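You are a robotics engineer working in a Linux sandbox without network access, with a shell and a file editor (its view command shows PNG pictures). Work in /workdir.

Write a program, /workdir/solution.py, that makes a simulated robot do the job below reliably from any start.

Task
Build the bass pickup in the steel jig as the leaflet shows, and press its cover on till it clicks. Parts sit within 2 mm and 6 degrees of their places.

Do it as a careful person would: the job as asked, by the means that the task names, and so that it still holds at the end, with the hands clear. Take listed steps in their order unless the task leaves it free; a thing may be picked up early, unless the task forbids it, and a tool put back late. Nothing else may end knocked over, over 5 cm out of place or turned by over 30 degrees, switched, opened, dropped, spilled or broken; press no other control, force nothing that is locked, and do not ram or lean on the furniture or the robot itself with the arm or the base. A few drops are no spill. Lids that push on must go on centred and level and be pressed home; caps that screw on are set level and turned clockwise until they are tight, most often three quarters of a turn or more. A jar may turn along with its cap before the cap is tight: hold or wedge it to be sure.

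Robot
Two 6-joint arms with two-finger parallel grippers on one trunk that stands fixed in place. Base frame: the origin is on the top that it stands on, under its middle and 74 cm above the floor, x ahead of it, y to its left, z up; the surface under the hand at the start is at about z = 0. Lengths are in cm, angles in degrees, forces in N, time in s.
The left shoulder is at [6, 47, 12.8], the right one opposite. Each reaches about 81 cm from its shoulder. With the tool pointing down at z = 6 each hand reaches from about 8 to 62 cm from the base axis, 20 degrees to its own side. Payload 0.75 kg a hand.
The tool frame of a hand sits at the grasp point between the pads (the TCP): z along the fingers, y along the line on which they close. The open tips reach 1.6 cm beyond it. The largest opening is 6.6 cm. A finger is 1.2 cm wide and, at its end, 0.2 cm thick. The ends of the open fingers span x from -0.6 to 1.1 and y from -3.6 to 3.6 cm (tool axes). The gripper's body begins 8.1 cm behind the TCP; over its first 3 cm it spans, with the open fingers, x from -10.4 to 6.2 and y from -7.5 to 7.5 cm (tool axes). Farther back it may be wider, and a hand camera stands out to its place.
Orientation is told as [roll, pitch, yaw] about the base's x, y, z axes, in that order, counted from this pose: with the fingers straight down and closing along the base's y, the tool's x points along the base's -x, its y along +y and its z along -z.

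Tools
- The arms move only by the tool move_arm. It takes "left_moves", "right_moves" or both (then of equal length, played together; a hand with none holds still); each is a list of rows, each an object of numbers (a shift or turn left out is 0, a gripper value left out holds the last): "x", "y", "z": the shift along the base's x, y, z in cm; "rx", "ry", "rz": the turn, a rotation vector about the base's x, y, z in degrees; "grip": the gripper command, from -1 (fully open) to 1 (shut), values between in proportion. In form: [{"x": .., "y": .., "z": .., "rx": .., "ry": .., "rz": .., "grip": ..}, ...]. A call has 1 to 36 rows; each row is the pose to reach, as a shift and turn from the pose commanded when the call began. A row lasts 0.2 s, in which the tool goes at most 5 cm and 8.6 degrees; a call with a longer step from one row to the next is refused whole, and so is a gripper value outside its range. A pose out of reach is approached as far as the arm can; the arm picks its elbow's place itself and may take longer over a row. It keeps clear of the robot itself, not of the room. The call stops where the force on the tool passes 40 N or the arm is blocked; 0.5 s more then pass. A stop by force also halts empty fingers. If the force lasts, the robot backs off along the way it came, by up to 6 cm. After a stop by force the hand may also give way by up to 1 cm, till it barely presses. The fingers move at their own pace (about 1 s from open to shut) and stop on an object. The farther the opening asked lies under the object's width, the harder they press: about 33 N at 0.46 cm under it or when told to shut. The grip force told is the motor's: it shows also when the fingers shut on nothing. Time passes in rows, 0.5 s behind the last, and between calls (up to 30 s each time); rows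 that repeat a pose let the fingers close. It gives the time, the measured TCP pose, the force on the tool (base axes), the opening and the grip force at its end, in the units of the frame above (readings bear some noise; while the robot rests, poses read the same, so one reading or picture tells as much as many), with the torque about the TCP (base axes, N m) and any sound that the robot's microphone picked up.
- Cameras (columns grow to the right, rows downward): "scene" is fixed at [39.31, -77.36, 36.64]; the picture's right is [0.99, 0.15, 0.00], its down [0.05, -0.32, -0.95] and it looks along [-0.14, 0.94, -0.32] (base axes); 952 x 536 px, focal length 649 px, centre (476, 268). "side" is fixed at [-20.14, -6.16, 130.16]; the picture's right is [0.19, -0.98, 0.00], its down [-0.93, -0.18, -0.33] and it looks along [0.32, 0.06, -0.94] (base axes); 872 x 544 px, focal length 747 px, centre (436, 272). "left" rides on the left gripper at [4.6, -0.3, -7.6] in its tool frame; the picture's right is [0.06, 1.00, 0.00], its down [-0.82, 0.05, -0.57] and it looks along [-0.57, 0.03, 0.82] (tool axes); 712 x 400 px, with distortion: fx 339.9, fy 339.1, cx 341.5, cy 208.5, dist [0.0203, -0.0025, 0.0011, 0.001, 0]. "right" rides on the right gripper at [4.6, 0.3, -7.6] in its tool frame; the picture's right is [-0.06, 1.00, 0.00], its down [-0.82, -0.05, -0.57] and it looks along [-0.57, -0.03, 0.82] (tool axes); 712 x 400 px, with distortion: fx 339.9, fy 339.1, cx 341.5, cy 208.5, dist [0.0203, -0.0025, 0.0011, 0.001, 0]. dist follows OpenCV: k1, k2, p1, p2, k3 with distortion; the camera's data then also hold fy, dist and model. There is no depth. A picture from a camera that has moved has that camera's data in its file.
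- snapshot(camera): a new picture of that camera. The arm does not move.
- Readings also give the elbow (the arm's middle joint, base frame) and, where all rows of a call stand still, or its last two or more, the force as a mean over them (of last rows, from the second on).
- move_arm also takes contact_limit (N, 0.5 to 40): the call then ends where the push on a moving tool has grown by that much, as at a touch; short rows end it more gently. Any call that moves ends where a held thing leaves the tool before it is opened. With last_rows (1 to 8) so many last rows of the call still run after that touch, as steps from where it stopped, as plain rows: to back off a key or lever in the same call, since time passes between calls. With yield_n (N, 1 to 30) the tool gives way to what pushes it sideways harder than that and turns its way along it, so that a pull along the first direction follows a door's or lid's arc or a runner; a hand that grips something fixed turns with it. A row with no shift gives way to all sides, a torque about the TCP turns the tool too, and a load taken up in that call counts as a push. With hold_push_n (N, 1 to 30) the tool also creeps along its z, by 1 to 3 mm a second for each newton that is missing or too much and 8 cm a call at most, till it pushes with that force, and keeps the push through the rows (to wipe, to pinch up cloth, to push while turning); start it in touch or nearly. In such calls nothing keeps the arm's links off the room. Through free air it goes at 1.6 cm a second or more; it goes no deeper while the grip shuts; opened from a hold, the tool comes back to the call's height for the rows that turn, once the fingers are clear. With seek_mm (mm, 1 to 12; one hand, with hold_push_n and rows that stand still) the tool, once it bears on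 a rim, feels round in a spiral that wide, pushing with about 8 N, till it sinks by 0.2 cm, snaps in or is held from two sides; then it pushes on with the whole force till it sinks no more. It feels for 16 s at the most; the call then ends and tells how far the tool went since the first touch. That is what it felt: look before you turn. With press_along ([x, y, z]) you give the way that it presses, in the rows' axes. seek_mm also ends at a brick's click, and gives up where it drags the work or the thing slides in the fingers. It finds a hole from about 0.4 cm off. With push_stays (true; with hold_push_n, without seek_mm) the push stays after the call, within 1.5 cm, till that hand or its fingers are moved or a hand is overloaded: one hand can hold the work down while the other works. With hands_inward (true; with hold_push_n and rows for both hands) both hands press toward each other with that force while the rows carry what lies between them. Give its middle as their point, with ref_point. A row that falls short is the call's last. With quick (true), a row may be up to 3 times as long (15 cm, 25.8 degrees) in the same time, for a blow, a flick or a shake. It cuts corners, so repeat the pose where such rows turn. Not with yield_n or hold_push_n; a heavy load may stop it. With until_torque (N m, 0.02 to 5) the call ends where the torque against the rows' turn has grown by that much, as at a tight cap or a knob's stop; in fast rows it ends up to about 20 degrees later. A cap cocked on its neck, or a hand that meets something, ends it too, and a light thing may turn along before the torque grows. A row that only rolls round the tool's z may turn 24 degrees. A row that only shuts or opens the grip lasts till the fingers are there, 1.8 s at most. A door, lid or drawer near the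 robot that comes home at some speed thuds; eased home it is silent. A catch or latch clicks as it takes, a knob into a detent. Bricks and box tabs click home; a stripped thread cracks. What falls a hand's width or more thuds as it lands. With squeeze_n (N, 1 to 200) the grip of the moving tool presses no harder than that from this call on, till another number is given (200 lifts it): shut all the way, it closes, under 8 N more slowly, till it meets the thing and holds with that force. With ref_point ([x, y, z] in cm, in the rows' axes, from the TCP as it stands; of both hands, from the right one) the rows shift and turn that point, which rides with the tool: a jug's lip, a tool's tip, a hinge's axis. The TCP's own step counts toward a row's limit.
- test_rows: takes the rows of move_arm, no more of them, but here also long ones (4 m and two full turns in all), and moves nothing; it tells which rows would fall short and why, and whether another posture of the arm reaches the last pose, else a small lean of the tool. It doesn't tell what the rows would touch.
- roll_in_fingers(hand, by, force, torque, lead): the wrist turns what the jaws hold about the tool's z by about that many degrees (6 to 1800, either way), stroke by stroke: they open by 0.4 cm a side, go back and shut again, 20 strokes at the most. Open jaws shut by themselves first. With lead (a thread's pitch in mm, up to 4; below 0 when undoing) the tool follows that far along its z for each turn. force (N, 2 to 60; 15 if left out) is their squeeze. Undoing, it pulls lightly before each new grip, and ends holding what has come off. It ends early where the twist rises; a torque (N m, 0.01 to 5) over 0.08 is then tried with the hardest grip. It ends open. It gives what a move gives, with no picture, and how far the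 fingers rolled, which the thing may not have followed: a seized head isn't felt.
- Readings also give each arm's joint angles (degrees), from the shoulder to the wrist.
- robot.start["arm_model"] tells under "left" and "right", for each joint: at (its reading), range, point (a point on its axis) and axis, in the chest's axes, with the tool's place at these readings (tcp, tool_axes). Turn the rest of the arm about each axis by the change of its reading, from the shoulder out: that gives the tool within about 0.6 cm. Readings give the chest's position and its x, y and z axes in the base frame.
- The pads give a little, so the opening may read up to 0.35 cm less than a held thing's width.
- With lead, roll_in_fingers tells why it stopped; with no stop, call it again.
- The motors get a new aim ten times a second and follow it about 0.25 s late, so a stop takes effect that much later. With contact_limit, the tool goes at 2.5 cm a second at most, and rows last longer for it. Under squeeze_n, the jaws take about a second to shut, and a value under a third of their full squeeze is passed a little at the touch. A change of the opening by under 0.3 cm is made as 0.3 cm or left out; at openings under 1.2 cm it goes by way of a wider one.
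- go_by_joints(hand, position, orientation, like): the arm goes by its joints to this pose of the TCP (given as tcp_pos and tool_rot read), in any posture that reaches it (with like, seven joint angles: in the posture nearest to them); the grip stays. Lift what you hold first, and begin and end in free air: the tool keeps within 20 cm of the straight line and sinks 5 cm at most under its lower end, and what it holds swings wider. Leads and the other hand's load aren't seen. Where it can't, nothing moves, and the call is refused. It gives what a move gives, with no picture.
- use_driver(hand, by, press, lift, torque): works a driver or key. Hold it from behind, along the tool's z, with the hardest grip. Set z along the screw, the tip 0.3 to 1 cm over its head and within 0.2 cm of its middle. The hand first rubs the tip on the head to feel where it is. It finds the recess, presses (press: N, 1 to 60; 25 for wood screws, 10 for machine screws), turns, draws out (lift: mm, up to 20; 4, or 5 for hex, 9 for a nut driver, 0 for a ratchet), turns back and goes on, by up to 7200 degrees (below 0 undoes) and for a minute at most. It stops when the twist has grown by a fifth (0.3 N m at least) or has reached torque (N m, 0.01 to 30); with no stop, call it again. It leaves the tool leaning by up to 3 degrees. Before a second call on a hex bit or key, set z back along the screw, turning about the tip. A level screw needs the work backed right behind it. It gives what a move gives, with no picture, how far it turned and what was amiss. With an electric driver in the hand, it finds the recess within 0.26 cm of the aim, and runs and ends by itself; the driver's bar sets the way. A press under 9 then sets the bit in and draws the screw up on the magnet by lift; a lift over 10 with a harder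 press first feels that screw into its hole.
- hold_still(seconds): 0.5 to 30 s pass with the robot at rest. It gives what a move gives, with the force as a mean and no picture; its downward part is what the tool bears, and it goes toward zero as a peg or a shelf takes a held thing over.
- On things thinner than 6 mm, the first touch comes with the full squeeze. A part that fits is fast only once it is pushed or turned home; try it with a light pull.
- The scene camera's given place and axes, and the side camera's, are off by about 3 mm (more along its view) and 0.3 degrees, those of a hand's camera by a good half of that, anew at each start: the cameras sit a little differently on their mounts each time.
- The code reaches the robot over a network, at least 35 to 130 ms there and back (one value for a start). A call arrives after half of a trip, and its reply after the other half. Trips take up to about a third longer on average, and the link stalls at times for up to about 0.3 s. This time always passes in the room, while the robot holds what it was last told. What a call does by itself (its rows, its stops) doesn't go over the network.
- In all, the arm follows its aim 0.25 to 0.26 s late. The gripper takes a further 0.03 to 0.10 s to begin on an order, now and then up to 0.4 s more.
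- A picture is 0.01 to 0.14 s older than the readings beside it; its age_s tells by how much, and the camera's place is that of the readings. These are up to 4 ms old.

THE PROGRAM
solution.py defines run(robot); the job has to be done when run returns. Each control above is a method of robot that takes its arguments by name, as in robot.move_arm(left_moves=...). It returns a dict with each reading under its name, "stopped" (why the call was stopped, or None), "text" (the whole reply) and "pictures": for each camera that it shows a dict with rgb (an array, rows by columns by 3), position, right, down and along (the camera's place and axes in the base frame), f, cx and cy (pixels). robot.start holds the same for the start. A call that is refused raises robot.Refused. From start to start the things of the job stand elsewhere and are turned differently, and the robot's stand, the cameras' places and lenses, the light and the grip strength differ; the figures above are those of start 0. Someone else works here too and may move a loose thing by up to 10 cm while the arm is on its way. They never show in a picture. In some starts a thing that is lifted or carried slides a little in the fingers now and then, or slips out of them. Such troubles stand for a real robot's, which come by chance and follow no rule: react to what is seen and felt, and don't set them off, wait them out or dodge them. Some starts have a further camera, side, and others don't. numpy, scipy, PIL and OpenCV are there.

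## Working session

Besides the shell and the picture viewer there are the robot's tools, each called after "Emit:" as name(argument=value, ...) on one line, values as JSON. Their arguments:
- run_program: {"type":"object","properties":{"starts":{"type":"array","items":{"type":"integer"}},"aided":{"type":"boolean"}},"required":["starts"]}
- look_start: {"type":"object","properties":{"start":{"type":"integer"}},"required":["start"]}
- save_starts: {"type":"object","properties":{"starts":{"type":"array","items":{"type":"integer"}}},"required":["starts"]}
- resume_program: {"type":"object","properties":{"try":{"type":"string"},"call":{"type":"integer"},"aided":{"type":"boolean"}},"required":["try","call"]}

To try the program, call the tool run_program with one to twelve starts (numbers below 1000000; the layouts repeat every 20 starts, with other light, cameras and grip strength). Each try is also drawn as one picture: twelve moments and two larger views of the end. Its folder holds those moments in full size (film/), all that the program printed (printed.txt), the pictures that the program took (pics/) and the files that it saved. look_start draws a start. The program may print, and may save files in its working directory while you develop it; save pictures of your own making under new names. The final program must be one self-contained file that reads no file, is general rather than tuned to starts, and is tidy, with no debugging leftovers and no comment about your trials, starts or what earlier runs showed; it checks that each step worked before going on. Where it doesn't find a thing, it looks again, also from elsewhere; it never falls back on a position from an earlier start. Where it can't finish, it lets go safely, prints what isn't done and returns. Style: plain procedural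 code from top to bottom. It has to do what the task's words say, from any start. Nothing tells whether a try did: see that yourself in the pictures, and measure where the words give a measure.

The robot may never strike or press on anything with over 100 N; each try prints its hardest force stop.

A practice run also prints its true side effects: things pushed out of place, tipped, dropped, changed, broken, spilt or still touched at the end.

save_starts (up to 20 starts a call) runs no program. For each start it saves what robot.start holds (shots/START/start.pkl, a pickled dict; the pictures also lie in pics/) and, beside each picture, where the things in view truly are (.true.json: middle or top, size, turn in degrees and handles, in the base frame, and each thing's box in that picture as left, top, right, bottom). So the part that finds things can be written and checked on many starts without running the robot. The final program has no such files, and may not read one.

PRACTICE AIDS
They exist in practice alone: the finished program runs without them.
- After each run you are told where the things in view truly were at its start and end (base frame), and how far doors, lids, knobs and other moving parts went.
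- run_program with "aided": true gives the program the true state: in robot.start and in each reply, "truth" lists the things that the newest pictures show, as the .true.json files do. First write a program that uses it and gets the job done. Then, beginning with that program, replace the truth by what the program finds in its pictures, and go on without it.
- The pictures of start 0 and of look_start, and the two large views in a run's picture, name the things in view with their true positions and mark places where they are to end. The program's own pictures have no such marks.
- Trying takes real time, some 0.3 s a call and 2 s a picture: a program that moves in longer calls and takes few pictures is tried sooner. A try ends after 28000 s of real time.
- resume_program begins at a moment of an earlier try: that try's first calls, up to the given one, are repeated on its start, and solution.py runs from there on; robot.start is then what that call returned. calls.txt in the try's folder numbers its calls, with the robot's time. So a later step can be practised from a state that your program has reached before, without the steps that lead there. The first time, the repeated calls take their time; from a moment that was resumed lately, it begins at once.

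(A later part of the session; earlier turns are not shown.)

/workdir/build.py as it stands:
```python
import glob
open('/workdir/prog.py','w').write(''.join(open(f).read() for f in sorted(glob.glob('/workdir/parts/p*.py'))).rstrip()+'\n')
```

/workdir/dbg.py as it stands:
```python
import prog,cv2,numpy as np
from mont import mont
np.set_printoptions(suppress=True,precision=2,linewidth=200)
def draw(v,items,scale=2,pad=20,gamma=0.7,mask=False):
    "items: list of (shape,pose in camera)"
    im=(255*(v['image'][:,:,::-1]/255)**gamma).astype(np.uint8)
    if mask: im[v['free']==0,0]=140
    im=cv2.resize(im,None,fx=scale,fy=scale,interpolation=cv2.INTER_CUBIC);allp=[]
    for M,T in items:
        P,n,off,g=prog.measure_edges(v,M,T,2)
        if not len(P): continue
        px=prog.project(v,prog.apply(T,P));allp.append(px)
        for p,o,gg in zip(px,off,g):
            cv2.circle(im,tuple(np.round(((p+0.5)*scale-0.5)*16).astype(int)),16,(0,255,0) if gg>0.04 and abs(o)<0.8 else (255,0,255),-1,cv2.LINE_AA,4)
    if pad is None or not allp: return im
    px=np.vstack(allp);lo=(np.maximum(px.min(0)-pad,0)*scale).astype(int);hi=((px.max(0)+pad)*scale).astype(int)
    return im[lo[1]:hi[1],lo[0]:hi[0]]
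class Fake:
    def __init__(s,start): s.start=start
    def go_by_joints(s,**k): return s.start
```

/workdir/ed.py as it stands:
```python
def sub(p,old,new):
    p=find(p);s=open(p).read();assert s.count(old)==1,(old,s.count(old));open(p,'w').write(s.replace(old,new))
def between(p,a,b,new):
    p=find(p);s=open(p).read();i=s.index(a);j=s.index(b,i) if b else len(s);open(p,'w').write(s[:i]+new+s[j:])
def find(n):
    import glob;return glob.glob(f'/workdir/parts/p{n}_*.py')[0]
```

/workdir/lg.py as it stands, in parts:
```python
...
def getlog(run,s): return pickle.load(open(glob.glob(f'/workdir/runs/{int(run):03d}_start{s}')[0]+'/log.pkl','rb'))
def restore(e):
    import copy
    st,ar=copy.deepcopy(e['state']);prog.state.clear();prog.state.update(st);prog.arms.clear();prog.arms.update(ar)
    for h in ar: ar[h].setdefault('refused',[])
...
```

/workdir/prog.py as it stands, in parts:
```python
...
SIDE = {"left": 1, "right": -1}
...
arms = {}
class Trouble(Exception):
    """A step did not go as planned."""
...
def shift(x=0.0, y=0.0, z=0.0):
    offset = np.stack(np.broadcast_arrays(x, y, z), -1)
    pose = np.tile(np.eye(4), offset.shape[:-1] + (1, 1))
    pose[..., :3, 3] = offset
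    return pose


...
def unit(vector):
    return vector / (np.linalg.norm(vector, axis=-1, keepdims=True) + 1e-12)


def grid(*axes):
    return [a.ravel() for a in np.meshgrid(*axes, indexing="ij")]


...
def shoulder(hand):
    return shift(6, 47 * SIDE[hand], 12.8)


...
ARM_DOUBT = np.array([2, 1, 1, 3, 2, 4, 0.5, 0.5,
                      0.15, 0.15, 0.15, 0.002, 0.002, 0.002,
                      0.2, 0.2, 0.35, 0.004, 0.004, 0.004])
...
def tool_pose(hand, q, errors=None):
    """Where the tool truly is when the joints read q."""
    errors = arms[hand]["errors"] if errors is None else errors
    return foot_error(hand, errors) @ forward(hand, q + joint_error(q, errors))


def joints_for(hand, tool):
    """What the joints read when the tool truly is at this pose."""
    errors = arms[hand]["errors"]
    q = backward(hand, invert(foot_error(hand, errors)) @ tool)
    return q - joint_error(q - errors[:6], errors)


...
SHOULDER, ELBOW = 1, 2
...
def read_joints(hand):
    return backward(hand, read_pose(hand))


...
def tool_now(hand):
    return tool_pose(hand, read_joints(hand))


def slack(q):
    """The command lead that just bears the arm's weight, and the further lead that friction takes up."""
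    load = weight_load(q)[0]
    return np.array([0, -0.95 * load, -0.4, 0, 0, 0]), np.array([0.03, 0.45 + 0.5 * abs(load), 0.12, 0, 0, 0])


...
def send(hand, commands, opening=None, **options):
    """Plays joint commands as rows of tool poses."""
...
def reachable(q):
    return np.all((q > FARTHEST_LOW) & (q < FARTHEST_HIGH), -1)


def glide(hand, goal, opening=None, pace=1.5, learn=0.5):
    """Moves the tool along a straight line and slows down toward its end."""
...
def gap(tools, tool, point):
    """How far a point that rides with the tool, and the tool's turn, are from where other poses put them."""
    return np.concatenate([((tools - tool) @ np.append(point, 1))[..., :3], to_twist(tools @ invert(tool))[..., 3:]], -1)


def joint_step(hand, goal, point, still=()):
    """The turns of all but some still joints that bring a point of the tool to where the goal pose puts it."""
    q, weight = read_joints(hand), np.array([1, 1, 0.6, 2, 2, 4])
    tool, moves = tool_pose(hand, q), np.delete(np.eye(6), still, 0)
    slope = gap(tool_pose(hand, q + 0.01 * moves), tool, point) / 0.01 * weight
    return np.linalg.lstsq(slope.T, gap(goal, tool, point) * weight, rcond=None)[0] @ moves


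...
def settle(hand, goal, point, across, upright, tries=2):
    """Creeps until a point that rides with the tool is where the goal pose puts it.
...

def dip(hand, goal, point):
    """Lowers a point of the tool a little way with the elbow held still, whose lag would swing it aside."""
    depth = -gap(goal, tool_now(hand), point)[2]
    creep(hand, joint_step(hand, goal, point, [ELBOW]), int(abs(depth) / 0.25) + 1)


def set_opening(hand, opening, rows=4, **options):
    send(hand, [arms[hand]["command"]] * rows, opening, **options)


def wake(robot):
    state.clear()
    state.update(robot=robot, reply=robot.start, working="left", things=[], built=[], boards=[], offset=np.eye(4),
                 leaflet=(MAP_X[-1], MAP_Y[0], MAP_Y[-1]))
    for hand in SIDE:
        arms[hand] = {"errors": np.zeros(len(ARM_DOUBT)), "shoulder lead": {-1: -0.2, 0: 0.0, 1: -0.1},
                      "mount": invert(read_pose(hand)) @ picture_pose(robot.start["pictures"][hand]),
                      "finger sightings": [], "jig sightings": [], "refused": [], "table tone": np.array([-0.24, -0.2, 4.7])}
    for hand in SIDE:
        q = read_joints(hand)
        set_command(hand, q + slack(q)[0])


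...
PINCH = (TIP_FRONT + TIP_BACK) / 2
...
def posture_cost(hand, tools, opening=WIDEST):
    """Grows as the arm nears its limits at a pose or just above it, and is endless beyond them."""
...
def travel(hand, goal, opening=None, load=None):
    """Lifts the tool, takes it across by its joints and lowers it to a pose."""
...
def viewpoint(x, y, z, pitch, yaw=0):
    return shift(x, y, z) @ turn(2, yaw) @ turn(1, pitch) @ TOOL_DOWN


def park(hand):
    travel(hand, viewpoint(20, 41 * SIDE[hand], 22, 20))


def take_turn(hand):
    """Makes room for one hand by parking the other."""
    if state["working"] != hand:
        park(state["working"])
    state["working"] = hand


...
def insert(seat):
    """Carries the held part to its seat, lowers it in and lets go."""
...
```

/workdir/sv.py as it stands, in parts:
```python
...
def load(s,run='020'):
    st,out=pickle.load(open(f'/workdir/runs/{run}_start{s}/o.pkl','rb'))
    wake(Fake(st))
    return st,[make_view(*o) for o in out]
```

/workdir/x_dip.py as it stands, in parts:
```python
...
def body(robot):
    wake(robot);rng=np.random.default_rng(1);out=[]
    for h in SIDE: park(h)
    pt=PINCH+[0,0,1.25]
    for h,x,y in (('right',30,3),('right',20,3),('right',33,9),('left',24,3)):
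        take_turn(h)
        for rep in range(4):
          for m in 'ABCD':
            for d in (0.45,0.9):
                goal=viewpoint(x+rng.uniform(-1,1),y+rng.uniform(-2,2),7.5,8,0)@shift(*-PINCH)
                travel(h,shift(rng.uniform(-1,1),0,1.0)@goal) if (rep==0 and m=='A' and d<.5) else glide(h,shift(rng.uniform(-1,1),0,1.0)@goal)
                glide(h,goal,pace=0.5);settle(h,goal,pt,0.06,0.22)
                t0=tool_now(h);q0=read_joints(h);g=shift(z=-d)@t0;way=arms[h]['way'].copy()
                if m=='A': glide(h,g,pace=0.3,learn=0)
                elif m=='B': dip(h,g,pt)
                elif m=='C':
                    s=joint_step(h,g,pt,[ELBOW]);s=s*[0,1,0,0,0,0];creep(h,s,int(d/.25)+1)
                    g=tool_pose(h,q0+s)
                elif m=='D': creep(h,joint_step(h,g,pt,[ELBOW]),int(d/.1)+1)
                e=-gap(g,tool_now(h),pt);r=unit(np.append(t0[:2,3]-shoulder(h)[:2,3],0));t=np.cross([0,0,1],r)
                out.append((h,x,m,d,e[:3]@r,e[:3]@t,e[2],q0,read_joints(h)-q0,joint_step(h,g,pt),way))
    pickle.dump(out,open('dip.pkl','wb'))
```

```bash
cd /workdir; python3 - <<'EOF'
s=open('x_dip.py').read()
s=s.replace("goal=viewpoint(x+rng.uniform(-1,1),y+rng.uniform(-2,2),7.5,8,0)@shift(*-PINCH)","pit,yaw=grid([8,16,24],np.arange(0,360,15));G=viewpoint(x+rng.uniform(-1,1),y+rng.uniform(-2,2),6,pit,yaw)@shift(*-PINCH);goal=G[(posture_cost(h,G)+((pit-8)/26)**2+.4*G[:,1,1]**2).argmin()]")
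s=s.replace("('right',33,9)","('right',30,7)")
open('x_dip.py','w').write(s)
EOF
python3 - <<'EOF'
import sys;sys.path.insert(0,'/workdir')
from lg import *
from prog import *
restore(getlog(33,20)[50])
for h,x,y in (('right',30,3),('right',20,3),('right',31,9),('left',24,3)):
    pit,yaw=grid([8,16,24],np.arange(0,360,15));G=viewpoint(x,y,6,pit,yaw)@shift(*-PINCH);c=(posture_cost(h,G)+((pit-8)/26)**2+.4*G[:,1,1]**2);k=c.argmin();print(c[k],pit[k],yaw[k],joints_for(h,G[k]).round())
EOF
```

```text
1.3497838043956716e-32 8 270 [ 64.  37.  63.   2.  71. 151.]
0.026794919243112177 8 285 [ 73.  30.  76.   3.  66. 145.]
0.16713763390194133 16 270 [ 64.  46.  49.   6.  69. 151.]
1.4997597826618576e-33 8 90 [ 64.  22.  90.   8.  61. 150.]
```

Emit:
run_program(starts=[0], aided=true)

```text
start 0: the program ran to its end; ended at 1147 s after 550 calls; force stops 0; side effects: none; picture: runs/036_start0/film.png
truly, at the start (base frame, cm): base plate middle [40.8, 23.5, 1.8], turned -90.0 degrees; ferrite bar middle [22.2, 23.5, 2.0], turned -90.0 degrees; wound coil middle [37.5, 13.8, 1.2], turned 6.0 degrees; ferrite bar middle [26.8, 23.5, 2.0], turned -90.0 degrees; wound coil middle [22.9, 32.6, 1.5], turned -70.0 degrees; pole piece middle [40.9, -21.9, 1.8], turned 163.0 degrees; pole piece middle [17.4, -20.8, 0.9], turned 127.0 degrees; pole piece middle [16.8, -24.7, 0.9], turned 5.0 degrees; pole piece middle [18.6, -32.4, 0.9], turned 89.0 degrees; pole piece middle [42.5, -15.5, 1.8], turned -98.0 degrees; pole piece middle [35.4, -20.3, 1.8], turned 56.0 degrees; pole piece middle [34.4, -25.7, 1.8], turned -50.0 degrees; pole piece middle [34.0, -13.7, 1.8], turned -93.0 degrees; pickup cover middle [42.7, -8.5, 2.0], turned -91.0 degrees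; pole board middle [32.8, -17.5, 0.7], turned -90.0 degrees; steel pickup jig middle [30.0, 3.0, 1.0], turned -90.0 degrees
truly, at the end (base frame, cm): base plate middle [40.8, 23.5, 1.8], turned -90.0 degrees; ferrite bar middle [22.2, 23.5, 2.0], turned -90.0 degrees; wound coil middle [37.5, 13.8, 1.2], turned 6.0 degrees; ferrite bar middle [26.8, 23.5, 2.0], turned -90.0 degrees; wound coil middle [22.9, 32.6, 1.5], turned -70.0 degrees; pole piece middle [40.9, -21.9, 1.8], turned 163.0 degrees; pole piece middle [17.4, -20.8, 0.9], turned 127.0 degrees; pole piece middle [16.8, -24.7, 0.9], turned 5.0 degrees; pole piece middle [18.6, -32.4, 0.9], turned 89.0 degrees; pole piece middle [42.5, -15.5, 1.8], turned -98.0 degrees; pole piece middle [35.4, -20.3, 1.8], turned 56.0 degrees; pole piece middle [34.4, -25.7, 1.8], turned -50.0 degrees; pole piece middle [34.0, -13.7, 1.8], turned -93.0 degrees; pickup cover middle [42.7, -8.5, 2.0], turned -91.0 degrees; steel pickup jig middle [30.0, 3.0, 1.0], turned -90.0 degrees; coil board middle [32.0, 23.5, 0.8], turned -90.0 degrees
```

```bash
cd /workdir; cat > t53.py <<'EOF'
import pickle,glob,sys,numpy as np
np.set_printoptions(suppress=True,precision=2,linewidth=200)
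R=sum([pickle.load(open(f,'rb')) for r in sys.argv[1:] for f in glob.glob(f'runs/{int(r):03d}*/dip.pkl')],[])
for m in sorted({r[2] for r in R}):
  for d in sorted({r[3] for r in R}):
    A=np.array([r[4:7] for r in R if r[2]==m and r[3]==d])*10
    E=np.array([r[9] for r in R if r[2]==m and r[3]==d])
    if len(A): print(m,d,len(A),'mean',A.mean(0),'sd',A.std(0),'lat rms %.2f max %.2f'%(np.sqrt((A[:,:2]**2).sum(1).mean()),np.hypot(*A[:,:2].T).max()),'joint rest',E.mean(0),E.std(0))
EOF
python3 t53.py 36
```

```text
A 0.45 16 mean [ 0.42  0.07 -0.07] sd [0.75 0.53 1.46] lat rms 1.01 max 2.07 joint rest [-0.01 -0.03  0.03  0.02  0.08 -0.03] [0.05 0.14 0.24 0.12 0.2  0.11]
A 0.9 16 mean [-0.05 -0.06 -0.05] sd [0.9  0.46 1.53] lat rms 1.02 max 2.66 joint rest [ 0.01 -0.   -0.    0.02  0.01 -0.02] [0.05 0.11 0.2  0.1  0.15 0.15]
B 0.45 16 mean [-0.28  0.17  0.19] sd [0.8  0.52 1.18] lat rms 1.00 max 1.84 joint rest [ 0.   -0.21  0.45 -0.   -0.59 -0.02] [0.06 0.12 0.11 0.15 0.15 0.18]
B 0.9 16 mean [-0.07 -0.06  0.52] sd [1.11 0.64 1.27] lat rms 1.28 max 2.37 joint rest [-0.01 -0.44  0.95  0.12 -1.08 -0.12] [0.03 0.14 0.25 0.17 0.17 0.14]
C 0.45 16 mean [-0.28  0.08  0.21] sd [0.72 0.74 1.89] lat rms 1.07 max 2.01 joint rest [ 0.01  0.05 -0.05 -0.04 -0.03  0.03] [0.05 0.13 0.2  0.15 0.26 0.14]
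C 0.9 16 mean [-0.28  0.02  0.2 ] sd [0.94 0.59 1.41] lat rms 1.15 max 1.72 joint rest [ 0.02  0.09 -0.11  0.05  0.03  0.02] [0.06 0.13 0.12 0.08 0.25 0.12]
D 0.45 16 mean [-0.52  0.12 -0.53] sd [0.82 0.45 1.84] lat rms 1.07 max 1.95 joint rest [-0.03 -0.22  0.34  0.06 -0.49 -0.08] [0.08 0.19 0.16 0.17 0.27 0.18]
D 0.9 16 mean [-0.28  0.1  -0.26] sd [1.1  0.61 1.25] lat rms 1.29 max 2.08 joint rest [ 0.01 -0.46  0.83  0.05 -0.99 -0.06] [0.06 0.16 0.22 0.11 0.2  0.17]
```

```bash
cd /workdir; python3 - <<'EOF'
import pickle,glob,sys,numpy as np
np.set_printoptions(suppress=True,precision=2,linewidth=200)
R=pickle.load(open('runs/036_start0/dip.pkl','rb'))
for r in R:
    if r[2]=='C': print(r[0][0],r[1],r[3],np.array(r[4:7])*10,'dq',r[8],'way',r[10])
EOF
```

```text
r 30 0.45 [0.7  1.03 2.14] dq [ 0.06  0.48 -0.43  0.12  0.34  0.12] way [-1.  0. -1.  1.  1. -1.]
r 30 0.9 [-1.68 -0.37 -0.6 ] dq [-0.01  1.02 -0.01 -0.1   0.42  0.06] way [-1.  0.  1. -1. -1. -1.]
r 30 0.45 [-0.91  0.08 -2.79] dq [ 0.    0.57  0.35  0.01 -0.25 -0.06] way [ 1.  0.  1.  1. -1. -1.]
r 30 0.9 [-1.66  0.42 -1.39] dq [ 0.04  0.97  0.18 -0.    0.18  0.07] way [ 1. -0.  1.  1. -1.  1.]
r 30 0.45 [-0.24  0.35  1.03] dq [ 0.    0.39 -0.02  0.08  0.13 -0.05] way [-1.  0. -1.  1.  1.  1.]
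r 30 0.9 [-0.99 -1.09 -0.17] dq [-0.12  0.89  0.08  0.02  0.17 -0.29] way [-1.  0.  1.  1. -1. -1.]
r 30 0.45 [-0.35  1.12  2.53] dq [ 0.06  0.32 -0.21  0.14  0.42  0.1 ] way [ 1. -0. -1. -1. -1.  1.]
r 30 0.9 [-1.   -0.41 -2.48] dq [-0.07  1.12  0.17  0.06 -0.03 -0.16] way [-1.  0.  1.  1. -1.  1.]
r 20 0.45 [-0.05 -0.15  0.14] dq [-0.05  0.45  0.1   0.08 -0.09 -0.11] way [-1.  1.  1.  1. -1. -1.]
r 20 0.9 [ 0.83 -0.22  1.1 ] dq [ 0.07  0.86  0.1  -0.22 -0.3   0.13] way [ 1.  0. -1. -1.  1.  1.]
r 20 0.45 [-0.7  -0.13  0.72] dq [ 0.07  0.37  0.06 -0.22  0.13  0.24] way [ 1.  0.  1. -1. -1.  1.]
r 20 0.9 [ 0.16 -0.67  1.79] dq [-0.03  0.7   0.19 -0.11 -0.19 -0.02] way [ 1. -0.  1.  1. -1.  1.]
r 20 0.45 [-0.58  0.33  0.32] dq [-0.05  0.5  -0.06  0.22  0.24  0.04] way [-1.  0. -1.  1.  1. -1.]
r 20 0.9 [-0.21  0.28  2.39] dq [ 0.06  0.68  0.11 -0.07  0.02  0.05] way [ 1. -0.  1. -1. -1.  1.]
r 20 0.45 [-0.41 -0.19  0.73] dq [-0.09  0.43 -0.02  0.16  0.16 -0.17] way [-1.  1.  1.  1. -1. -1.]
r 20 0.9 [-0.48 -0.08  0.37] dq [-0.01  0.86  0.24  0.01 -0.15 -0.07] way [-1.  1.  1.  1. -1. -1.]
r 30 0.45 [-0.27  0.69  2.  ] dq [0.02 0.24 0.01 0.11 0.15 0.05] way [ 1.  0.  1.  1. -1.  1.]
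r 30 0.9 [-1.36 -0.29 -0.07] dq [-0.05  0.77  0.19  0.04  0.17 -0.17] way [-1.  0.  1. -1. -1. -1.]
r 30 0.45 [-0.44  0.11 -2.28] dq [-0.01  0.55  0.26  0.07 -0.22 -0.08] way [-1.  0.  1. -1. -1. -1.]
r 30 0.9 [-1.34  0.58 -0.48] dq [ 0.02  0.83  0.19  0.07  0.14 -0.03] way [ 1. -0.  1. -1. -1. -1.]
r 30 0.45 [ 1.   -0.85  1.06] dq [-0.09  0.25  0.24  0.05 -0.48 -0.16] way [-1.  1. -1.  1. -1. -1.]
r 30 0.9 [ 1.49 -0.27  0.9 ] dq [ 0.02  0.74  0.19 -0.09 -0.53  0.08] way [-1.  0. -1. -1.  1. -1.]
r 30 0.45 [-0.99 -1.32 -4.68] dq [-0.11  0.68  0.42 -0.05 -0.34 -0.02] way [-1.  0.  1.  1.  1. -1.]
r 30 0.9 [ 0.31 -0.38 -1.94] dq [ 0.01  1.01  0.19 -0.1  -0.37  0.1 ] way [-1.  0.  1.  1.  1. -1.]
l 24 0.45 [-1.66 -0.51 -0.1 ] dq [0.   0.51 0.06 0.12 0.35 0.11] way [ 1.  0.  1. -1. -1.  1.]
l 24 0.9 [0.55 0.35 2.87] dq [ 0.01  0.88 -0.22 -0.12  0.28  0.13] way [ 1.  0. -1. -1.  1.  1.]
l 24 0.45 [1.23 1.58 1.35] dq [-0.01  0.42 -0.06 -0.41 -0.19 -0.04] way [-1.  0. -1. -1. -1.  1.]
l 24 0.9 [0.76 1.17 0.09] dq [-0.13  1.06  0.04 -0.01 -0.24 -0.08] way [-1.  1.  1.  1. -1. -1.]
l 24 0.45 [-0.71 -0.69 -0.39] dq [ 0.02  0.64 -0.05  0.13  0.23 -0.38] way [-1.  0.  1. -1. -1. -1.]
l 24 0.9 [0.13 1.06 0.86] dq [-0.07  1.02 -0.06 -0.15  0.07 -0.15] way [-1.  0. -1.  1.  1. -1.]
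l 24 0.45 [-0.18 -0.14  1.56] dq [-0.02  0.28  0.14  0.08 -0.06 -0.08] way [ 1.  1.  1. -1. -1.  1.]
l 24 0.9 [ 0.03  0.29 -0.03] dq [ 0.01  0.99  0.15 -0.09 -0.21  0.09] way [ 1.  0.  1. -1. -1.  1.]
```

```bash
cd /workdir; cat > x_dip.py <<'EOF'
import sys,pickle;sys.path.insert(0,'/workdir')
import numpy as np,prog
from prog import *
def body(robot):
    wake(robot);rng=np.random.default_rng(1);out=[]
    for h in SIDE: park(h)
    pt=PINCH+[0,0,1.25]
    for h,x,y in (('right',30,3),('right',20,3),('right',30,7),('left',24,3)):
        take_turn(h)
        for rep in range(4):
          for m in 'EFGHIJ':
            for d in (0.6,):
                pit,yaw=grid([8,16,24],np.arange(0,360,15));G=viewpoint(x+rng.uniform(-1,1),y+rng.uniform(-2,2),6,pit,yaw)@shift(*-PINCH);goal=G[(posture_cost(h,G)+((pit-8)/26)**2+.4*G[:,1,1]**2).argmin()]
                travel(h,shift(rng.uniform(-1,1),0,1.0)@goal) if (rep==0 and m=='E') else glide(h,shift(rng.uniform(-1,1),0,1.0)@goal)
                glide(h,goal,pace=0.5);settle(h,goal,pt,0.06,0.22)
                t0=tool_now(h);q0=read_joints(h);g=shift(z=-d)@t0;way=arms[h]['way'].copy();c=arms[h]['command'].copy()
                sag,fr=slack(q0);e1=np.eye(6)[1];lead=e1*(fr[1]+arms[h]['shoulder lead'][1])
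                if m in 'EI':
                    s=joint_step(h,g,pt,[ELBOW])*e1;g=tool_pose(h,q0+s);n=3 if m=='E' else 12
                    send(h,[c+lead+s*k/n for k in range(n+1)]+[c+lead+s])
                elif m=='F':
                    s=joint_step(h,g,pt);n=3;c2=q0+sag+np.sign(s)*fr+e1*arms[h]['shoulder lead'][1]
                    send(h,[c2+s*k/n for k in range(n+1)]+[c2+s])
                elif m=='G': g=t0;send(h,[c]*6)
                elif m=='H': g=t0;send(h,[c-.4*e1,c+.4*e1,c])
                elif m=='J':
                    s=joint_step(h,g,pt);n=3
                    send(h,[c+lead+s*k/n for k in range(n+1)]+[c+lead+s])
                e=-gap(g,tool_now(h),pt);r=unit(np.append(t0[:2,3]-shoulder(h)[:2,3],0));t=np.cross([0,0,1],r)
                out.append((h,x,m,d,e[:3]@r,e[:3]@t,e[2],q0,read_joints(h)-q0,joint_step(h,g,pt),way,c-q0-sag,arms[h]['command']-read_joints(h)-sag))
    pickle.dump(out,open('dip.pkl','wb'))
EOF
```

```text
(no output)
```

Emit:
run_program(starts=[0], aided=true)

```text
start 0: the program ran to its end; ended at 809 s after 417 calls; force stops 0; side effects: none; picture: runs/037_start0/film.png
truly, at the start (base frame, cm): base plate middle [40.8, 23.5, 1.8], turned -90.0 degrees; ferrite bar middle [22.2, 23.5, 2.0], turned -90.0 degrees; wound coil middle [37.5, 13.8, 1.2], turned 6.0 degrees; ferrite bar middle [26.8, 23.5, 2.0], turned -90.0 degrees; wound coil middle [22.9, 32.6, 1.5], turned -70.0 degrees; pole piece middle [40.9, -21.9, 1.8], turned 163.0 degrees; pole piece middle [17.4, -20.8, 0.9], turned 127.0 degrees; pole piece middle [16.8, -24.7, 0.9], turned 5.0 degrees; pole piece middle [18.6, -32.4, 0.9], turned 89.0 degrees; pole piece middle [42.5, -15.5, 1.8], turned -98.0 degrees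; pole piece middle [35.4, -20.3, 1.8], turned 56.0 degrees; pole piece middle [34.4, -25.7, 1.8], turned -50.0 degrees; pole piece middle [34.0, -13.7, 1.8], turned -93.0 degrees; pickup cover middle [42.7, -8.5, 2.0], turned -91.0 degrees; pole board middle [32.8, -17.5, 0.7], turned -90.0 degrees; steel pickup jig middle [30.0, 3.0, 1.0], turned -90.0 degrees
truly, at the end (base frame, cm): base plate middle [40.8, 23.5, 1.8], turned -90.0 degrees; ferrite bar middle [22.2, 23.5, 2.0], turned -90.0 degrees; wound coil middle [37.5, 13.8, 1.2], turned 6.0 degrees; ferrite bar middle [26.8, 23.5, 2.0], turned -90.0 degrees; wound coil middle [22.9, 32.6, 1.5], turned -70.0 degrees; pole piece middle [40.9, -21.9, 1.8], turned 163.0 degrees; pole piece middle [17.4, -20.8, 0.9], turned 127.0 degrees; pole piece middle [16.8, -24.7, 0.9], turned 5.0 degrees; pole piece middle [18.6, -32.4, 0.9], turned 89.0 degrees; pole piece middle [42.5, -15.5, 1.8], turned -98.0 degrees; pole piece middle [35.4, -20.3, 1.8], turned 56.0 degrees; pole piece middle [34.4, -25.7, 1.8], turned -50.0 degrees; pole piece middle [34.0, -13.7, 1.8], turned -93.0 degrees; pickup cover middle [42.7, -8.5, 2.0], turned -91.0 degrees; steel pickup jig middle [30.0, 3.0, 1.0], turned -90.0 degrees; coil board middle [32.0, 23.5, 0.8], turned -90.0 degrees
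```

```bash
cd /workdir; python3 t53.py 37;  python3 - <<'EOF'
import pickle,glob,sys,numpy as np
np.set_printoptions(suppress=True,precision=2,linewidth=200)
R=pickle.load(open('runs/037_start0/dip.pkl','rb'))
for m in 'GHE':
  for r in R:
    if r[2]==m: print(m,r[0][0],r[1],'dq',r[8],'lead0',r[11],'lead1',r[12])
EOF
```

```text
E 0.6 16 mean [ 0.09 -0.04 -0.35] sd [0.69 0.4  1.27] lat rms 0.80 max 1.93 joint rest [-0.    0.05 -0.17 -0.05  0.23  0.05] [0.04 0.15 0.16 0.09 0.2  0.13]
F 0.6 16 mean [ 0.82 -0.15  1.72] sd [0.46 0.28 0.78] lat rms 0.99 max 1.56 joint rest [ 0.03  0.    0.33 -0.01 -0.24  0.04] [0.03 0.13 0.26 0.08 0.22 0.07]
G 0.6 16 mean [0.03 0.01 0.06] sd [0.31 0.13 0.24] lat rms 0.34 max 0.58 joint rest [ 0.01  0.02 -0.02 -0.    0.02  0.  ] [0.02 0.03 0.08 0.04 0.11 0.05]
H 0.6 16 mean [0.02 0.07 0.15] sd [0.59 0.46 0.71] lat rms 0.75 max 1.60 joint rest [ 0.    0.01  0.02 -0.01 -0.02  0.02] [0.02 0.04 0.16 0.1  0.19 0.1 ]
I 0.6 16 mean [-0.21  0.21 -0.66] sd [0.92 0.43 1.35] lat rms 1.06 max 2.36 joint rest [-0.    0.   -0.14 -0.03  0.13  0.07] [0.06 0.19 0.2  0.09 0.28 0.15]
J 0.6 16 mean [ 0.6  -0.08  0.9 ] sd [0.99 0.34 1.42] lat rms 1.20 max 2.32 joint rest [ 0.01  0.02  0.13 -0.01 -0.06 -0.01] [0.06 0.11 0.36 0.14 0.31 0.23]
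G r 30 dq [ 0.01 -0.01  0.02 -0.   -0.01  0.01] lead0 [ 0.07  0.08  0.13  0.11  0.05 -0.14] lead1 [ 0.06  0.09  0.11  0.11  0.06 -0.14]
G r 30 dq [ 0.   -0.03  0.06 -0.   -0.03  0.  ] lead0 [ 0.08 -0.06  0.18  0.2   0.09 -0.  ] lead1 [ 0.08 -0.02  0.12  0.2   0.12 -0.01]
G r 30 dq [ 0.   -0.03  0.05 -0.   -0.02  0.  ] lead0 [ 0.06 -0.01  0.15 -0.06  0.1  -0.08] lead1 [ 0.05  0.02  0.1  -0.06  0.12 -0.08]
G r 30 dq [-0.02 -0.03  0.    0.05 -0.06 -0.04] lead0 [ 0.15 -0.01 -0.02  0.08 -0.23  0.17] lead1 [ 0.16  0.03 -0.02  0.02 -0.17  0.2 ]
G r 20 dq [-0.02 -0.03  0.02 -0.05 -0.11 -0.09] lead0 [ 0.11  0.02  0.04  0.03 -0.29  0.17] lead1 [ 0.13  0.06  0.02  0.08 -0.18  0.27]
G r 20 dq [-0.02 -0.02  0.08  0.   -0.05 -0.02] lead0 [-0.03  0.01  0.01  0.1   0.11  0.13] lead1 [-0.01  0.03 -0.07  0.1   0.17  0.16]
G r 20 dq [-0.03  0.06 -0.06  0.08  0.13 -0.07] lead0 [0.03 0.09 0.24 0.07 0.01 0.09] lead1 [ 0.06  0.03  0.3  -0.   -0.12  0.15]
G r 20 dq [-0.02  0.01 -0.13  0.03  0.02 -0.02] lead0 [ 0.1  -0.01 -0.39 -0.01 -0.03  0.3 ] lead1 [ 0.12 -0.02 -0.26 -0.05 -0.05  0.32]
G r 30 dq [-0.02 -0.03 -0.    0.03 -0.06  0.07] lead0 [-0.03 -0.04 -0.21  0.01  0.06  0.09] lead1 [-0.02 -0.01 -0.21 -0.02  0.12  0.02]
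G r 30 dq [ 0.03 -0.01  0.05 -0.05 -0.18  0.04] lead0 [ 0.17 -0.03  0.38 -0.04 -0.38 -0.06] lead1 [ 0.14 -0.02  0.33  0.01 -0.2  -0.1 ]
G r 30 dq [-0.01 -0.02 -0.01  0.04  0.16 -0.02] lead0 [ 0.1  -0.04  0.41  0.1  -0.23 -0.1 ] lead1 [ 0.11 -0.02  0.42  0.06 -0.39 -0.08]
G r 30 dq [ 0.03 -0.07  0.16 -0.04 -0.23  0.03] lead0 [ 0.09  0.05  0.27  0.04 -0.41 -0.08] lead1 [ 0.07  0.12  0.1   0.09 -0.17 -0.1 ]
G l 24 dq [-0.01  0.   -0.06 -0.    0.06 -0.  ] lead0 [-0.09  0.03 -0.11 -0.16 -0.01  0.19] lead1 [-0.09  0.03 -0.05 -0.16 -0.07  0.2 ]
G l 24 dq [-0.01  0.05 -0.09 -0.05  0.13  0.01] lead0 [-0.05  0.02  0.05 -0.02  0.03  0.09] lead1 [-0.04 -0.03  0.14  0.03 -0.1   0.07]
G l 24 dq [-0.   -0.03  0.12  0.   -0.08 -0.01] lead0 [-0.05  0.13  0.24 -0.07  0.04  0.18] lead1 [-0.05  0.16  0.13 -0.07  0.12  0.19]
G l 24 dq [-0.01 -0.04  0.09 -0.01 -0.05  0.09] lead0 [-0.04  0.06  0.26  0.04 -0.01 -0.1 ] lead1 [-0.03  0.1   0.17  0.05  0.04 -0.19]
H r 30 dq [ 0.03  0.03  0.09  0.17 -0.03  0.07] lead0 [ 0.01 -0.16  0.09  0.17  0.04  0.1 ] lead1 [-0.02 -0.19  0.    0.    0.07  0.03]
H r 30 dq [ 0.01  0.03 -0.08 -0.    0.04  0.01] lead0 [ 0.09 -0.13  0.07  0.16  0.1   0.19] lead1 [ 0.07 -0.16  0.15  0.16  0.06  0.17]
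H r 30 dq [ 0.03  0.01  0.01  0.24 -0.01 -0.14] lead0 [-0.01 -0.04  0.35  0.18 -0.24 -0.2 ] lead1 [-0.04 -0.06  0.34 -0.06 -0.23 -0.06]
H r 30 dq [ 0.02 -0.06  0.21 -0.21 -0.25  0.26] lead0 [ 0.01  0.03  0.41 -0.06 -0.2   0.21] lead1 [-0.    0.09  0.2   0.15  0.05 -0.05]
H r 20 dq [ 0.02 -0.05  0.02 -0.    0.02  0.02] lead0 [ 0.02 -0.02 -0.11  0.04 -0.18  0.04] lead1 [ 0.    0.03 -0.13  0.04 -0.2   0.02]
H r 20 dq [-0.05 -0.03  0.07  0.01 -0.04 -0.06] lead0 [-0.06  0.16  0.11 -0.03  0.05  0.04] lead1 [-0.01  0.19  0.05 -0.04  0.09  0.1 ]
H r 20 dq [-0.02  0.01 -0.25 -0.    0.24 -0.01] lead0 [ 0.02  0.   -0.36 -0.1   0.25  0.26] lead1 [ 0.04 -0.   -0.11 -0.09  0.    0.27]
H r 20 dq [ 0.01 -0.01  0.23 -0.04 -0.34 -0.19] lead0 [ 0.19 -0.02  0.43 -0.15 -0.22 -0.1 ] lead1 [ 0.19 -0.    0.19 -0.11  0.12  0.09]
H r 30 dq [ 0.   -0.05 -0.25 -0.    0.08  0.02] lead0 [ 0.11 -0.04 -0.22 -0.03  0.16  0.25] lead1 [ 0.11  0.02  0.02 -0.03  0.08  0.23]
H r 30 dq [-0.02  0.07 -0.19 -0.06  0.43  0.01] lead0 [-0.09  0.1   0.27  0.1  -0.07 -0.06] lead1 [-0.07  0.03  0.46  0.16 -0.5  -0.07]
H r 30 dq [-0.03  0.08 -0.32  0.05  0.15 -0.01] lead0 [-0.05  0.05 -0.35  0.03 -0.01 -0.06] lead1 [-0.03 -0.03 -0.03 -0.02 -0.16 -0.05]
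H r 30 dq [-0.02 -0.06  0.11  0.05  0.31 -0.05] lead0 [ 0.13 -0.08  0.46  0.06 -0.15  0.06] lead1 [ 0.15 -0.02  0.35  0.01 -0.46  0.11]
H l 24 dq [ 0.   -0.05  0.11 -0.1  -0.1   0.05] lead0 [ 0.11 -0.02  0.18 -0.03  0.05 -0.11] lead1 [ 0.11  0.04  0.07  0.07  0.15 -0.16]
H l 24 dq [-0.    0.   -0.03 -0.03 -0.09 -0.19] lead0 [ 0.11  0.04  0.03 -0.15  0.03 -0.08] lead1 [ 0.12  0.04  0.06 -0.12  0.12  0.11]
H l 24 dq [-0.04 -0.04  0.02  0.05 -0.06 -0.06] lead0 [-0.1  -0.02 -0.05  0.07 -0.24 -0.13] lead1 [-0.06  0.02 -0.06  0.02 -0.17 -0.07]
H l 24 dq [-0.01  0.   -0.04  0.05 -0.06 -0.03] lead0 [ 0.06 -0.05 -0.08  0.1  -0.18 -0.19] lead1 [ 0.07 -0.05 -0.04  0.06 -0.13 -0.16]
E r 30 dq [ 0.07  0.65  0.21 -0.14 -0.37  0.05] lead0 [ 0.09 -0.03  0.19  0.05 -0.22 -0.17] lead1 [ 0.02  0.97 -0.02  0.18  0.15 -0.23]
E r 30 dq [ 0.02  0.25  0.38  0.13 -0.23  0.04] lead0 [ 0.01 -0.03  0.31  0.26 -0.04  0.08] lead1 [-0.01  1.27 -0.07  0.13  0.19  0.04]
E r 30 dq [-0.06  0.48  0.01  0.11 -0.44 -0.13] lead0 [-0.09  0.02 -0.2   0.17 -0.12 -0.1 ] lead1 [-0.02  1.15 -0.21  0.06  0.32  0.03]
E r 30 dq [ 0.04  0.63  0.03 -0.   -0.21 -0.  ] lead0 [ 0.12  0.03  0.22  0.14 -0.03 -0.22] lead1 [ 0.09  1.09  0.18  0.15  0.18 -0.22]
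E r 20 dq [ 0.02  0.52  0.03  0.1  -0.2   0.05] lead0 [ 0.12 -0.    0.26  0.06 -0.04  0.06] lead1 [ 0.1   0.96  0.23 -0.03  0.17  0.01]
E r 20 dq [-0.03  0.42  0.5  -0.05 -0.41 -0.05] lead0 [ 0.08 -0.05  0.52 -0.22 -0.24  0.35] lead1 [ 0.11  1.08  0.02 -0.17  0.17  0.4 ]
E r 20 dq [-0.03  0.62  0.14  0.01 -0.13 -0.07] lead0 [-0.    0.08  0.42 -0.18 -0.06  0.02] lead1 [ 0.03  1.01  0.28 -0.19  0.07  0.09]
E r 20 dq [-0.02  0.97 -0.03  0.05  0.01 -0.08] lead0 [-0.    0.29  0.02 -0.07  0.26  0.18] lead1 [ 0.02  1.02  0.05 -0.12  0.25  0.26]
E r 30 dq [ 0.04  0.57  0.09 -0.12  0.18  0.1 ] lead0 [ 0.03  0.03 -0.44 -0.06  0.47  0.13] lead1 [-0.01  1.18 -0.53  0.06  0.29  0.04]
E r 30 dq [ 0.    0.68  0.42  0.11 -0.61 -0.08] lead0 [ 0.09 -0.01  0.82  0.07 -0.66 -0.1 ] lead1 [ 0.09  0.98  0.4  -0.04 -0.05 -0.02]
E r 30 dq [-0.08  0.66  0.2   0.17 -0.21  0.13] lead0 [-0.06  0.07  0.25  0.08 -0.22  0.04] lead1 [ 0.02  0.98  0.06 -0.09 -0.02 -0.09]
E r 30 dq [-0.03  0.63  0.15  0.15 -0.17 -0.01] lead0 [ 0.15  0.02  0.62 -0.   -0.22  0.03] lead1 [ 0.18  0.91  0.46 -0.15 -0.06  0.04]
E l 24 dq [ 0.01  0.69  0.14  0.06 -0.16 -0.06] lead0 [-0.02 -0.09  0.37  0.19 -0.04 -0.23] lead1 [-0.03  0.8   0.22  0.13  0.11 -0.18]
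E l 24 dq [ 0.07  0.52  0.41  0.13 -0.55 -0.44] lead0 [-0.05 -0.03  0.41  0.24 -0.18 -0.46] lead1 [-0.12  1.08 -0.01  0.11  0.37 -0.02]
E l 24 dq [ 0.03  0.77  0.07 -0.   -0.07 -0.11] lead0 [-0.   -0.04  0.17 -0.11  0.03  0.05] lead1 [-0.04  0.9   0.11 -0.11  0.1   0.16]
E l 24 dq [ 0.    0.7   0.04  0.01 -0.2  -0.14] lead0 [-0.03 -0.01  0.29 -0.07 -0.21  0.05] lead1 [-0.03  0.99  0.24 -0.08 -0.01  0.19]
```

```bash
cd /workdir; python3 - <<'EOF'
import pickle,glob,sys,numpy as np
np.set_printoptions(suppress=True,precision=2,linewidth=200)
R=pickle.load(open('runs/037_start0/dip.pkl','rb'))
for m in 'F':
  for r in R:
    if r[2]==m: print(m,r[0][0],r[1],np.array(r[4:7])*10,'q',r[7][1:3].round(),'dq',r[8],'lead1',r[12])
for m in 'EFIJ':
    A=np.array([r[12] for r in R if r[2]==m]);print(m,A.mean(0),A.std(0), np.corrcoef(A[:,2],A[:,4])[0,1])
A=np.array([r[11] for r in R]);print(A.mean(0),A.std(0));print(np.corrcoef(A.T))
EOF
```

```text
F r 30 [ 0.63 -0.35  1.63] q [37. 64.] dq [-0.    0.11  0.68 -0.06 -1.06 -0.03] lead1 [-0.03  1.13  0.12  0.08  0.11 -0.04]
F r 30 [ 0.55 -0.46  1.5 ] q [37. 65.] dq [-0.01  0.3   0.34 -0.08 -0.69 -0.03] lead1 [-0.02  0.85  0.45  0.1  -0.26 -0.04]
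F r 30 [ 0.91 -0.07  1.53] q [38. 62.] dq [-0.    0.21  0.52  0.02 -0.95 -0.05] lead1 [-0.03  1.02  0.31  0.   -0.01 -0.01]
F r 30 [ 0.06 -0.14  1.93] q [42. 56.] dq [-0.01 -0.06  0.93  0.02 -1.08 -0.08] lead1 [-0.02  1.26 -0.03 -0.01  0.1   0.01]
F r 20 [ 1.09 -0.22  2.5 ] q [31. 75.] dq [-0.03  0.43 -0.04  0.03 -0.38 -0.17] lead1 [-0.    0.78  0.76  0.   -0.57  0.08]
F r 20 [ 1.09 -0.35  2.51] q [28. 80.] dq [-0.03  0.33  0.15  0.   -0.61 -0.17] lead1 [-0.    0.83  0.55  0.03 -0.34  0.08]
F r 20 [ 0.95 -0.62  2.01] q [27. 81.] dq [-0.13  0.39  0.17  0.17 -0.62 -0.23] lead1 [ 0.1   0.86  0.53 -0.15 -0.34  0.18]
F r 20 [0.46 0.39 1.81] q [28. 80.] dq [-0.01  0.3   0.35  0.15 -0.71 -0.11] lead1 [-0.02  0.99  0.36 -0.13 -0.24  0.06]
F r 30 [-0.12 -0.22 -0.1 ] q [41. 58.] dq [ 0.01  0.19  0.84 -0.04 -1.07 -0.1 ] lead1 [-0.04  1.1  -0.    0.09  0.12 -0.04]
F r 30 [ 1.   -0.27 -0.  ] q [45. 49.] dq [-0.06  0.51  0.21  0.11 -0.67 -0.13] lead1 [ 0.03  0.87  0.79 -0.1  -0.36  0.07]
F r 30 [ 0.47 -0.28  1.5 ] q [43. 53.] dq [-0.06  0.33  0.26  0.11 -0.54 -0.13] lead1 [ 0.03  0.91  0.67 -0.09 -0.46  0.06]
F r 30 [ 0.63 -0.44  2.4 ] q [42. 55.] dq [-0.01  0.26  0.21 -0.07 -0.52 -0.04] lead1 [-0.02  0.87  0.65  0.12 -0.44 -0.1 ]
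F l 24 [1.23 0.26 2.61] q [24. 86.] dq [-0.05  0.39  0.06  0.07 -0.54 -0.1 ] lead1 [ 0.02  0.77  0.62 -0.04 -0.42  0.04]
F l 24 [1.03 0.35 1.33] q [19. 94.] dq [-0.05  0.39  0.38  0.06 -0.99 -0.22] lead1 [ 0.02  0.9   0.29 -0.02 -0.    0.14]
F l 24 [1.56 0.02 2.51] q [25. 86.] dq [-0.02  0.46 -0.04  0.08 -0.51 -0.18] lead1 [-0.01  0.8   0.72 -0.05 -0.45  0.11]
F l 24 [ 1.56 -0.03  1.81] q [23. 88.] dq [-0.02  0.52  0.03  0.09 -0.63 -0.19] lead1 [-0.01  0.8   0.64 -0.05 -0.34  0.12]
E [ 0.02  1.02  0.09 -0.01  0.14  0.03] [0.07 0.11 0.23 0.12 0.13 0.16] -0.7282158564536053
F [ 0.    0.92  0.47 -0.01 -0.24  0.04] [0.03 0.14 0.26 0.08 0.22 0.08] -0.9488321041154268
I [ 0.05  0.94  0.01 -0.06  0.07  0.05] [0.05 0.15 0.2  0.1  0.2  0.18] -0.6815534694363334
J [ 0.01  0.89  0.36  0.04 -0.16 -0.04] [0.04 0.1  0.25 0.09 0.25 0.14] -0.797670787298517
[ 0.03 -0.    0.13  0.02 -0.07  0.01] [0.08 0.08 0.26 0.11 0.18 0.17]
[[ 1.   -0.14  0.28 -0.28 -0.27  0.25]
 [-0.14  1.   -0.3  -0.18  0.3   0.11]
 [ 0.28 -0.3   1.    0.08 -0.55 -0.15]
 [-0.28 -0.18  0.08  1.    0.01 -0.56]
 [-0.27  0.3  -0.55  0.01  1.    0.07]
 [ 0.25  0.11 -0.15 -0.56  0.07  1.  ]]
```

```bash
cd /workdir; cat > e5.py <<'EOF'
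from ed import *
between(2,'def dip(','def set_opening','''def dip(hand, goal, learn=0.0):
    """Lowers the tool straight down to a pose, with each joint led by what it needs while it slides that way."""
    arm, depth = arms[hand], max(tool_now(hand)[2, 3] - goal[2, 3], 0)
    path = joints_for(hand, shift(z=np.linspace(depth, 0, int(depth / 0.25) + 2)) @ goal)
    if not reachable(path[-1]):
        raise Trouble("the %s arm cannot reach there" % hand)
    sag, friction = slack(path[-1])
    arm["way"] = np.sign(path[-1] - read_joints(hand))
    lead = sag + friction * [arm["way"][0], 1, 1, 0, 0, 0] + arm["dip lead"]
    send(hand, [*path, path[-1]] + lead)
    arm["dip lead"] = np.clip(arm["dip lead"] + learn * np.clip(path[-1] - read_joints(hand), -0.4, 0.4), -0.8, 0.8)


''')
sub(2,'''        arms[hand] = {"errors": np.zeros(len(ARM_DOUBT)), "shoulder lead": {-1: -0.2, 0: 0.0, 1: -0.1},
''','''        arms[hand] = {"errors": np.zeros(len(ARM_DOUBT)), "shoulder lead": {-1: -0.2, 0: 0.0, 1: -0.1},
                      "dip lead": np.array([0, -0.12, 0.35, 0, -0.24, 0]),
''')
EOF
python3 e5.py; python3 build.py
cat > x_dip.py <<'EOF'
import sys,pickle;sys.path.insert(0,'/workdir')
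import numpy as np,prog
from prog import *
def body(robot):
    wake(robot);rng=np.random.default_rng(1);out=[]
    for h in SIDE: park(h)
    pt=PINCH+[0,0,1.25]
    for h,x,y in (('right',30,3),('right',20,3),('right',30,7),('right',25,-3),('left',24,3),('left',30,10),('left',20,12),('left',30,-1)):
        take_turn(h)
        for rep in range(8):
            pit,yaw=grid([8,16,24],np.arange(0,360,15));G=viewpoint(x+rng.uniform(-1,1),y+rng.uniform(-2,2),6,pit,yaw)@shift(*-PINCH);goal=G[(posture_cost(h,G)+((pit-8)/26)**2+.4*G[:,1,1]**2).argmin()]
            travel(h,shift(rng.uniform(-1,1),0,1.0)@goal) if rep==0 else glide(h,shift(rng.uniform(-1,1),0,1.0)@goal)
            glide(h,shift(z=0.8)@goal)
            for m,d,learn in (('K',0,0.3),('L',0.45,0),('M',0.45,0)):
                g=goal=shift(*rng.normal(0,0.04,2)*(m=='L'),-d)@goal
                t0=tool_now(h);q0=read_joints(h);way=arms[h]['way'].copy();c=arms[h]['command'].copy();sag,fr=slack(q0)
                dip(h,g,learn)
                e=-gap(g,tool_now(h),pt);r=unit(np.append(t0[:2,3]-shoulder(h)[:2,3],0));t=np.cross([0,0,1],r)
                out.append((h,x,m,d,e[:3]@r,e[:3]@t,e[2],q0,read_joints(h)-q0,joint_step(h,g,pt),way,c-q0-sag,arms[h]['command']-read_joints(h)-sag,arms[h]['dip lead'].copy()))
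    pickle.dump(out,open('dip.pkl','wb'))
EOF
```

```text
(no output)
```

Emit:
run_program(starts=[0,5], aided=true)

```text
start 0: the program ran to its end; ended at 618 s after 331 calls; force stops 0; side effects: none; picture: runs/038_start0/film.png
truly, at the start (base frame, cm): base plate middle [40.8, 23.5, 1.8], turned -90.0 degrees; ferrite bar middle [22.2, 23.5, 2.0], turned -90.0 degrees; wound coil middle [37.5, 13.8, 1.2], turned 6.0 degrees; ferrite bar middle [26.8, 23.5, 2.0], turned -90.0 degrees; wound coil middle [22.9, 32.6, 1.5], turned -70.0 degrees; pole piece middle [40.9, -21.9, 1.8], turned 163.0 degrees; pole piece middle [17.4, -20.8, 0.9], turned 127.0 degrees; pole piece middle [16.8, -24.7, 0.9], turned 5.0 degrees; pole piece middle [18.6, -32.4, 0.9], turned 89.0 degrees; pole piece middle [42.5, -15.5, 1.8], turned -98.0 degrees; pole piece middle [35.4, -20.3, 1.8], turned 56.0 degrees; pole piece middle [34.4, -25.7, 1.8], turned -50.0 degrees; pole piece middle [34.0, -13.7, 1.8], turned -93.0 degrees; pickup cover middle [42.7, -8.5, 2.0], turned -91.0 degrees; pole board middle [32.8, -17.5, 0.7], turned -90.0 degrees; steel pickup jig middle [30.0, 3.0, 1.0], turned -90.0 degrees
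truly, at the end (base frame, cm): base plate middle [40.8, 23.5, 1.8], turned -90.0 degrees; ferrite bar middle [22.2, 23.5, 2.0], turned -90.0 degrees; wound coil middle [37.5, 13.8, 1.2], turned 6.0 degrees; ferrite bar middle [26.8, 23.5, 2.0], turned -90.0 degrees; wound coil middle [22.9, 32.6, 1.5], turned -70.0 degrees; pole piece middle [40.9, -21.9, 1.8], turned 163.0 degrees; pole piece middle [17.4, -20.8, 0.9], turned 127.0 degrees; pole piece middle [16.8, -24.7, 0.9], turned 5.0 degrees; pole piece middle [18.6, -32.4, 0.9], turned 89.0 degrees; pole piece middle [42.5, -15.5, 1.8], turned -98.0 degrees; pole piece middle [35.4, -20.3, 1.8], turned 56.0 degrees; pole piece middle [34.4, -25.7, 1.8], turned -50.0 degrees; pole piece middle [34.0, -13.7, 1.8], turned -93.0 degrees; pickup cover middle [42.7, -8.5, 2.0], turned -91.0 degrees; steel pickup jig middle [30.0, 3.0, 1.0], turned -90.0 degrees; pole board middle [32.8, -17.5, 0.7], turned -90.0 degrees

start 5: the program ran to its end; ended at 596 s after 331 calls; force stops 0; side effects: none; picture: runs/038_start5/film.png
truly, at the start (base frame, cm): base plate middle [43.4, 25.0, 1.8], turned 34.0 degrees; ferrite bar middle [22.2, 18.5, 2.0], turned -90.0 degrees; wound coil middle [26.3, 11.1, 1.6], turned 150.0 degrees; ferrite bar middle [26.8, 18.5, 2.0], turned -90.0 degrees; wound coil middle [38.1, 13.3, 1.6], turned 95.0 degrees; pole piece middle [25.8, -31.7, 0.9], turned -94.0 degrees; pole piece middle [24.3, -29.0, 1.8], turned 68.0 degrees; pole piece middle [16.2, -30.3, 0.9], turned -176.0 degrees; pole piece middle [23.6, -35.3, 0.9], turned -5.0 degrees; pole piece middle [26.3, -13.0, 0.9], turned -123.0 degrees; pole piece middle [32.8, -17.7, 1.8],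 turned 81.0 degrees; pole piece middle [33.5, -14.8, 1.8], turned 43.0 degrees; pole piece middle [31.4, -21.7, 1.8], turned -137.0 degrees; pickup cover middle [41.0, -27.8, 2.1], turned 0.0 degrees; steel pickup jig middle [30.0, -2.0, 1.0], turned -90.0 degrees; coil board middle [32.0, 18.5, 0.8], turned -90.0 degrees
truly, at the end (base frame, cm): base plate middle [43.4, 25.0, 1.8], turned 34.0 degrees; ferrite bar middle [22.2, 18.5, 2.0], turned -90.0 degrees; wound coil middle [26.3, 11.1, 1.6], turned 150.0 degrees; ferrite bar middle [26.8, 18.5, 2.0], turned -90.0 degrees; wound coil middle [38.1, 13.3, 1.6], turned 95.0 degrees; pole piece middle [25.8, -31.7, 0.9], turned -94.0 degrees; pole piece middle [24.3, -29.0, 1.8], turned 68.0 degrees; pole piece middle [16.2, -30.3, 0.9], turned -176.0 degrees; pole piece middle [23.6, -35.3, 0.9], turned -5.0 degrees; pole piece middle [26.3, -13.0, 0.9], turned -123.0 degrees; pole piece middle [32.8, -17.7, 1.8], turned 81.0 degrees; pole piece middle [33.5, -14.8, 1.8], turned 43.0 degrees; pole piece middle [31.4, -21.7, 1.8], turned -137.0 degrees; pickup cover middle [41.0, -27.8, 2.1], turned 0.0 degrees; steel pickup jig middle [30.0, -2.0, 1.0], turned -90.0 degrees; coil board middle [32.0, 18.5, 0.8], turned -90.0 degrees
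```

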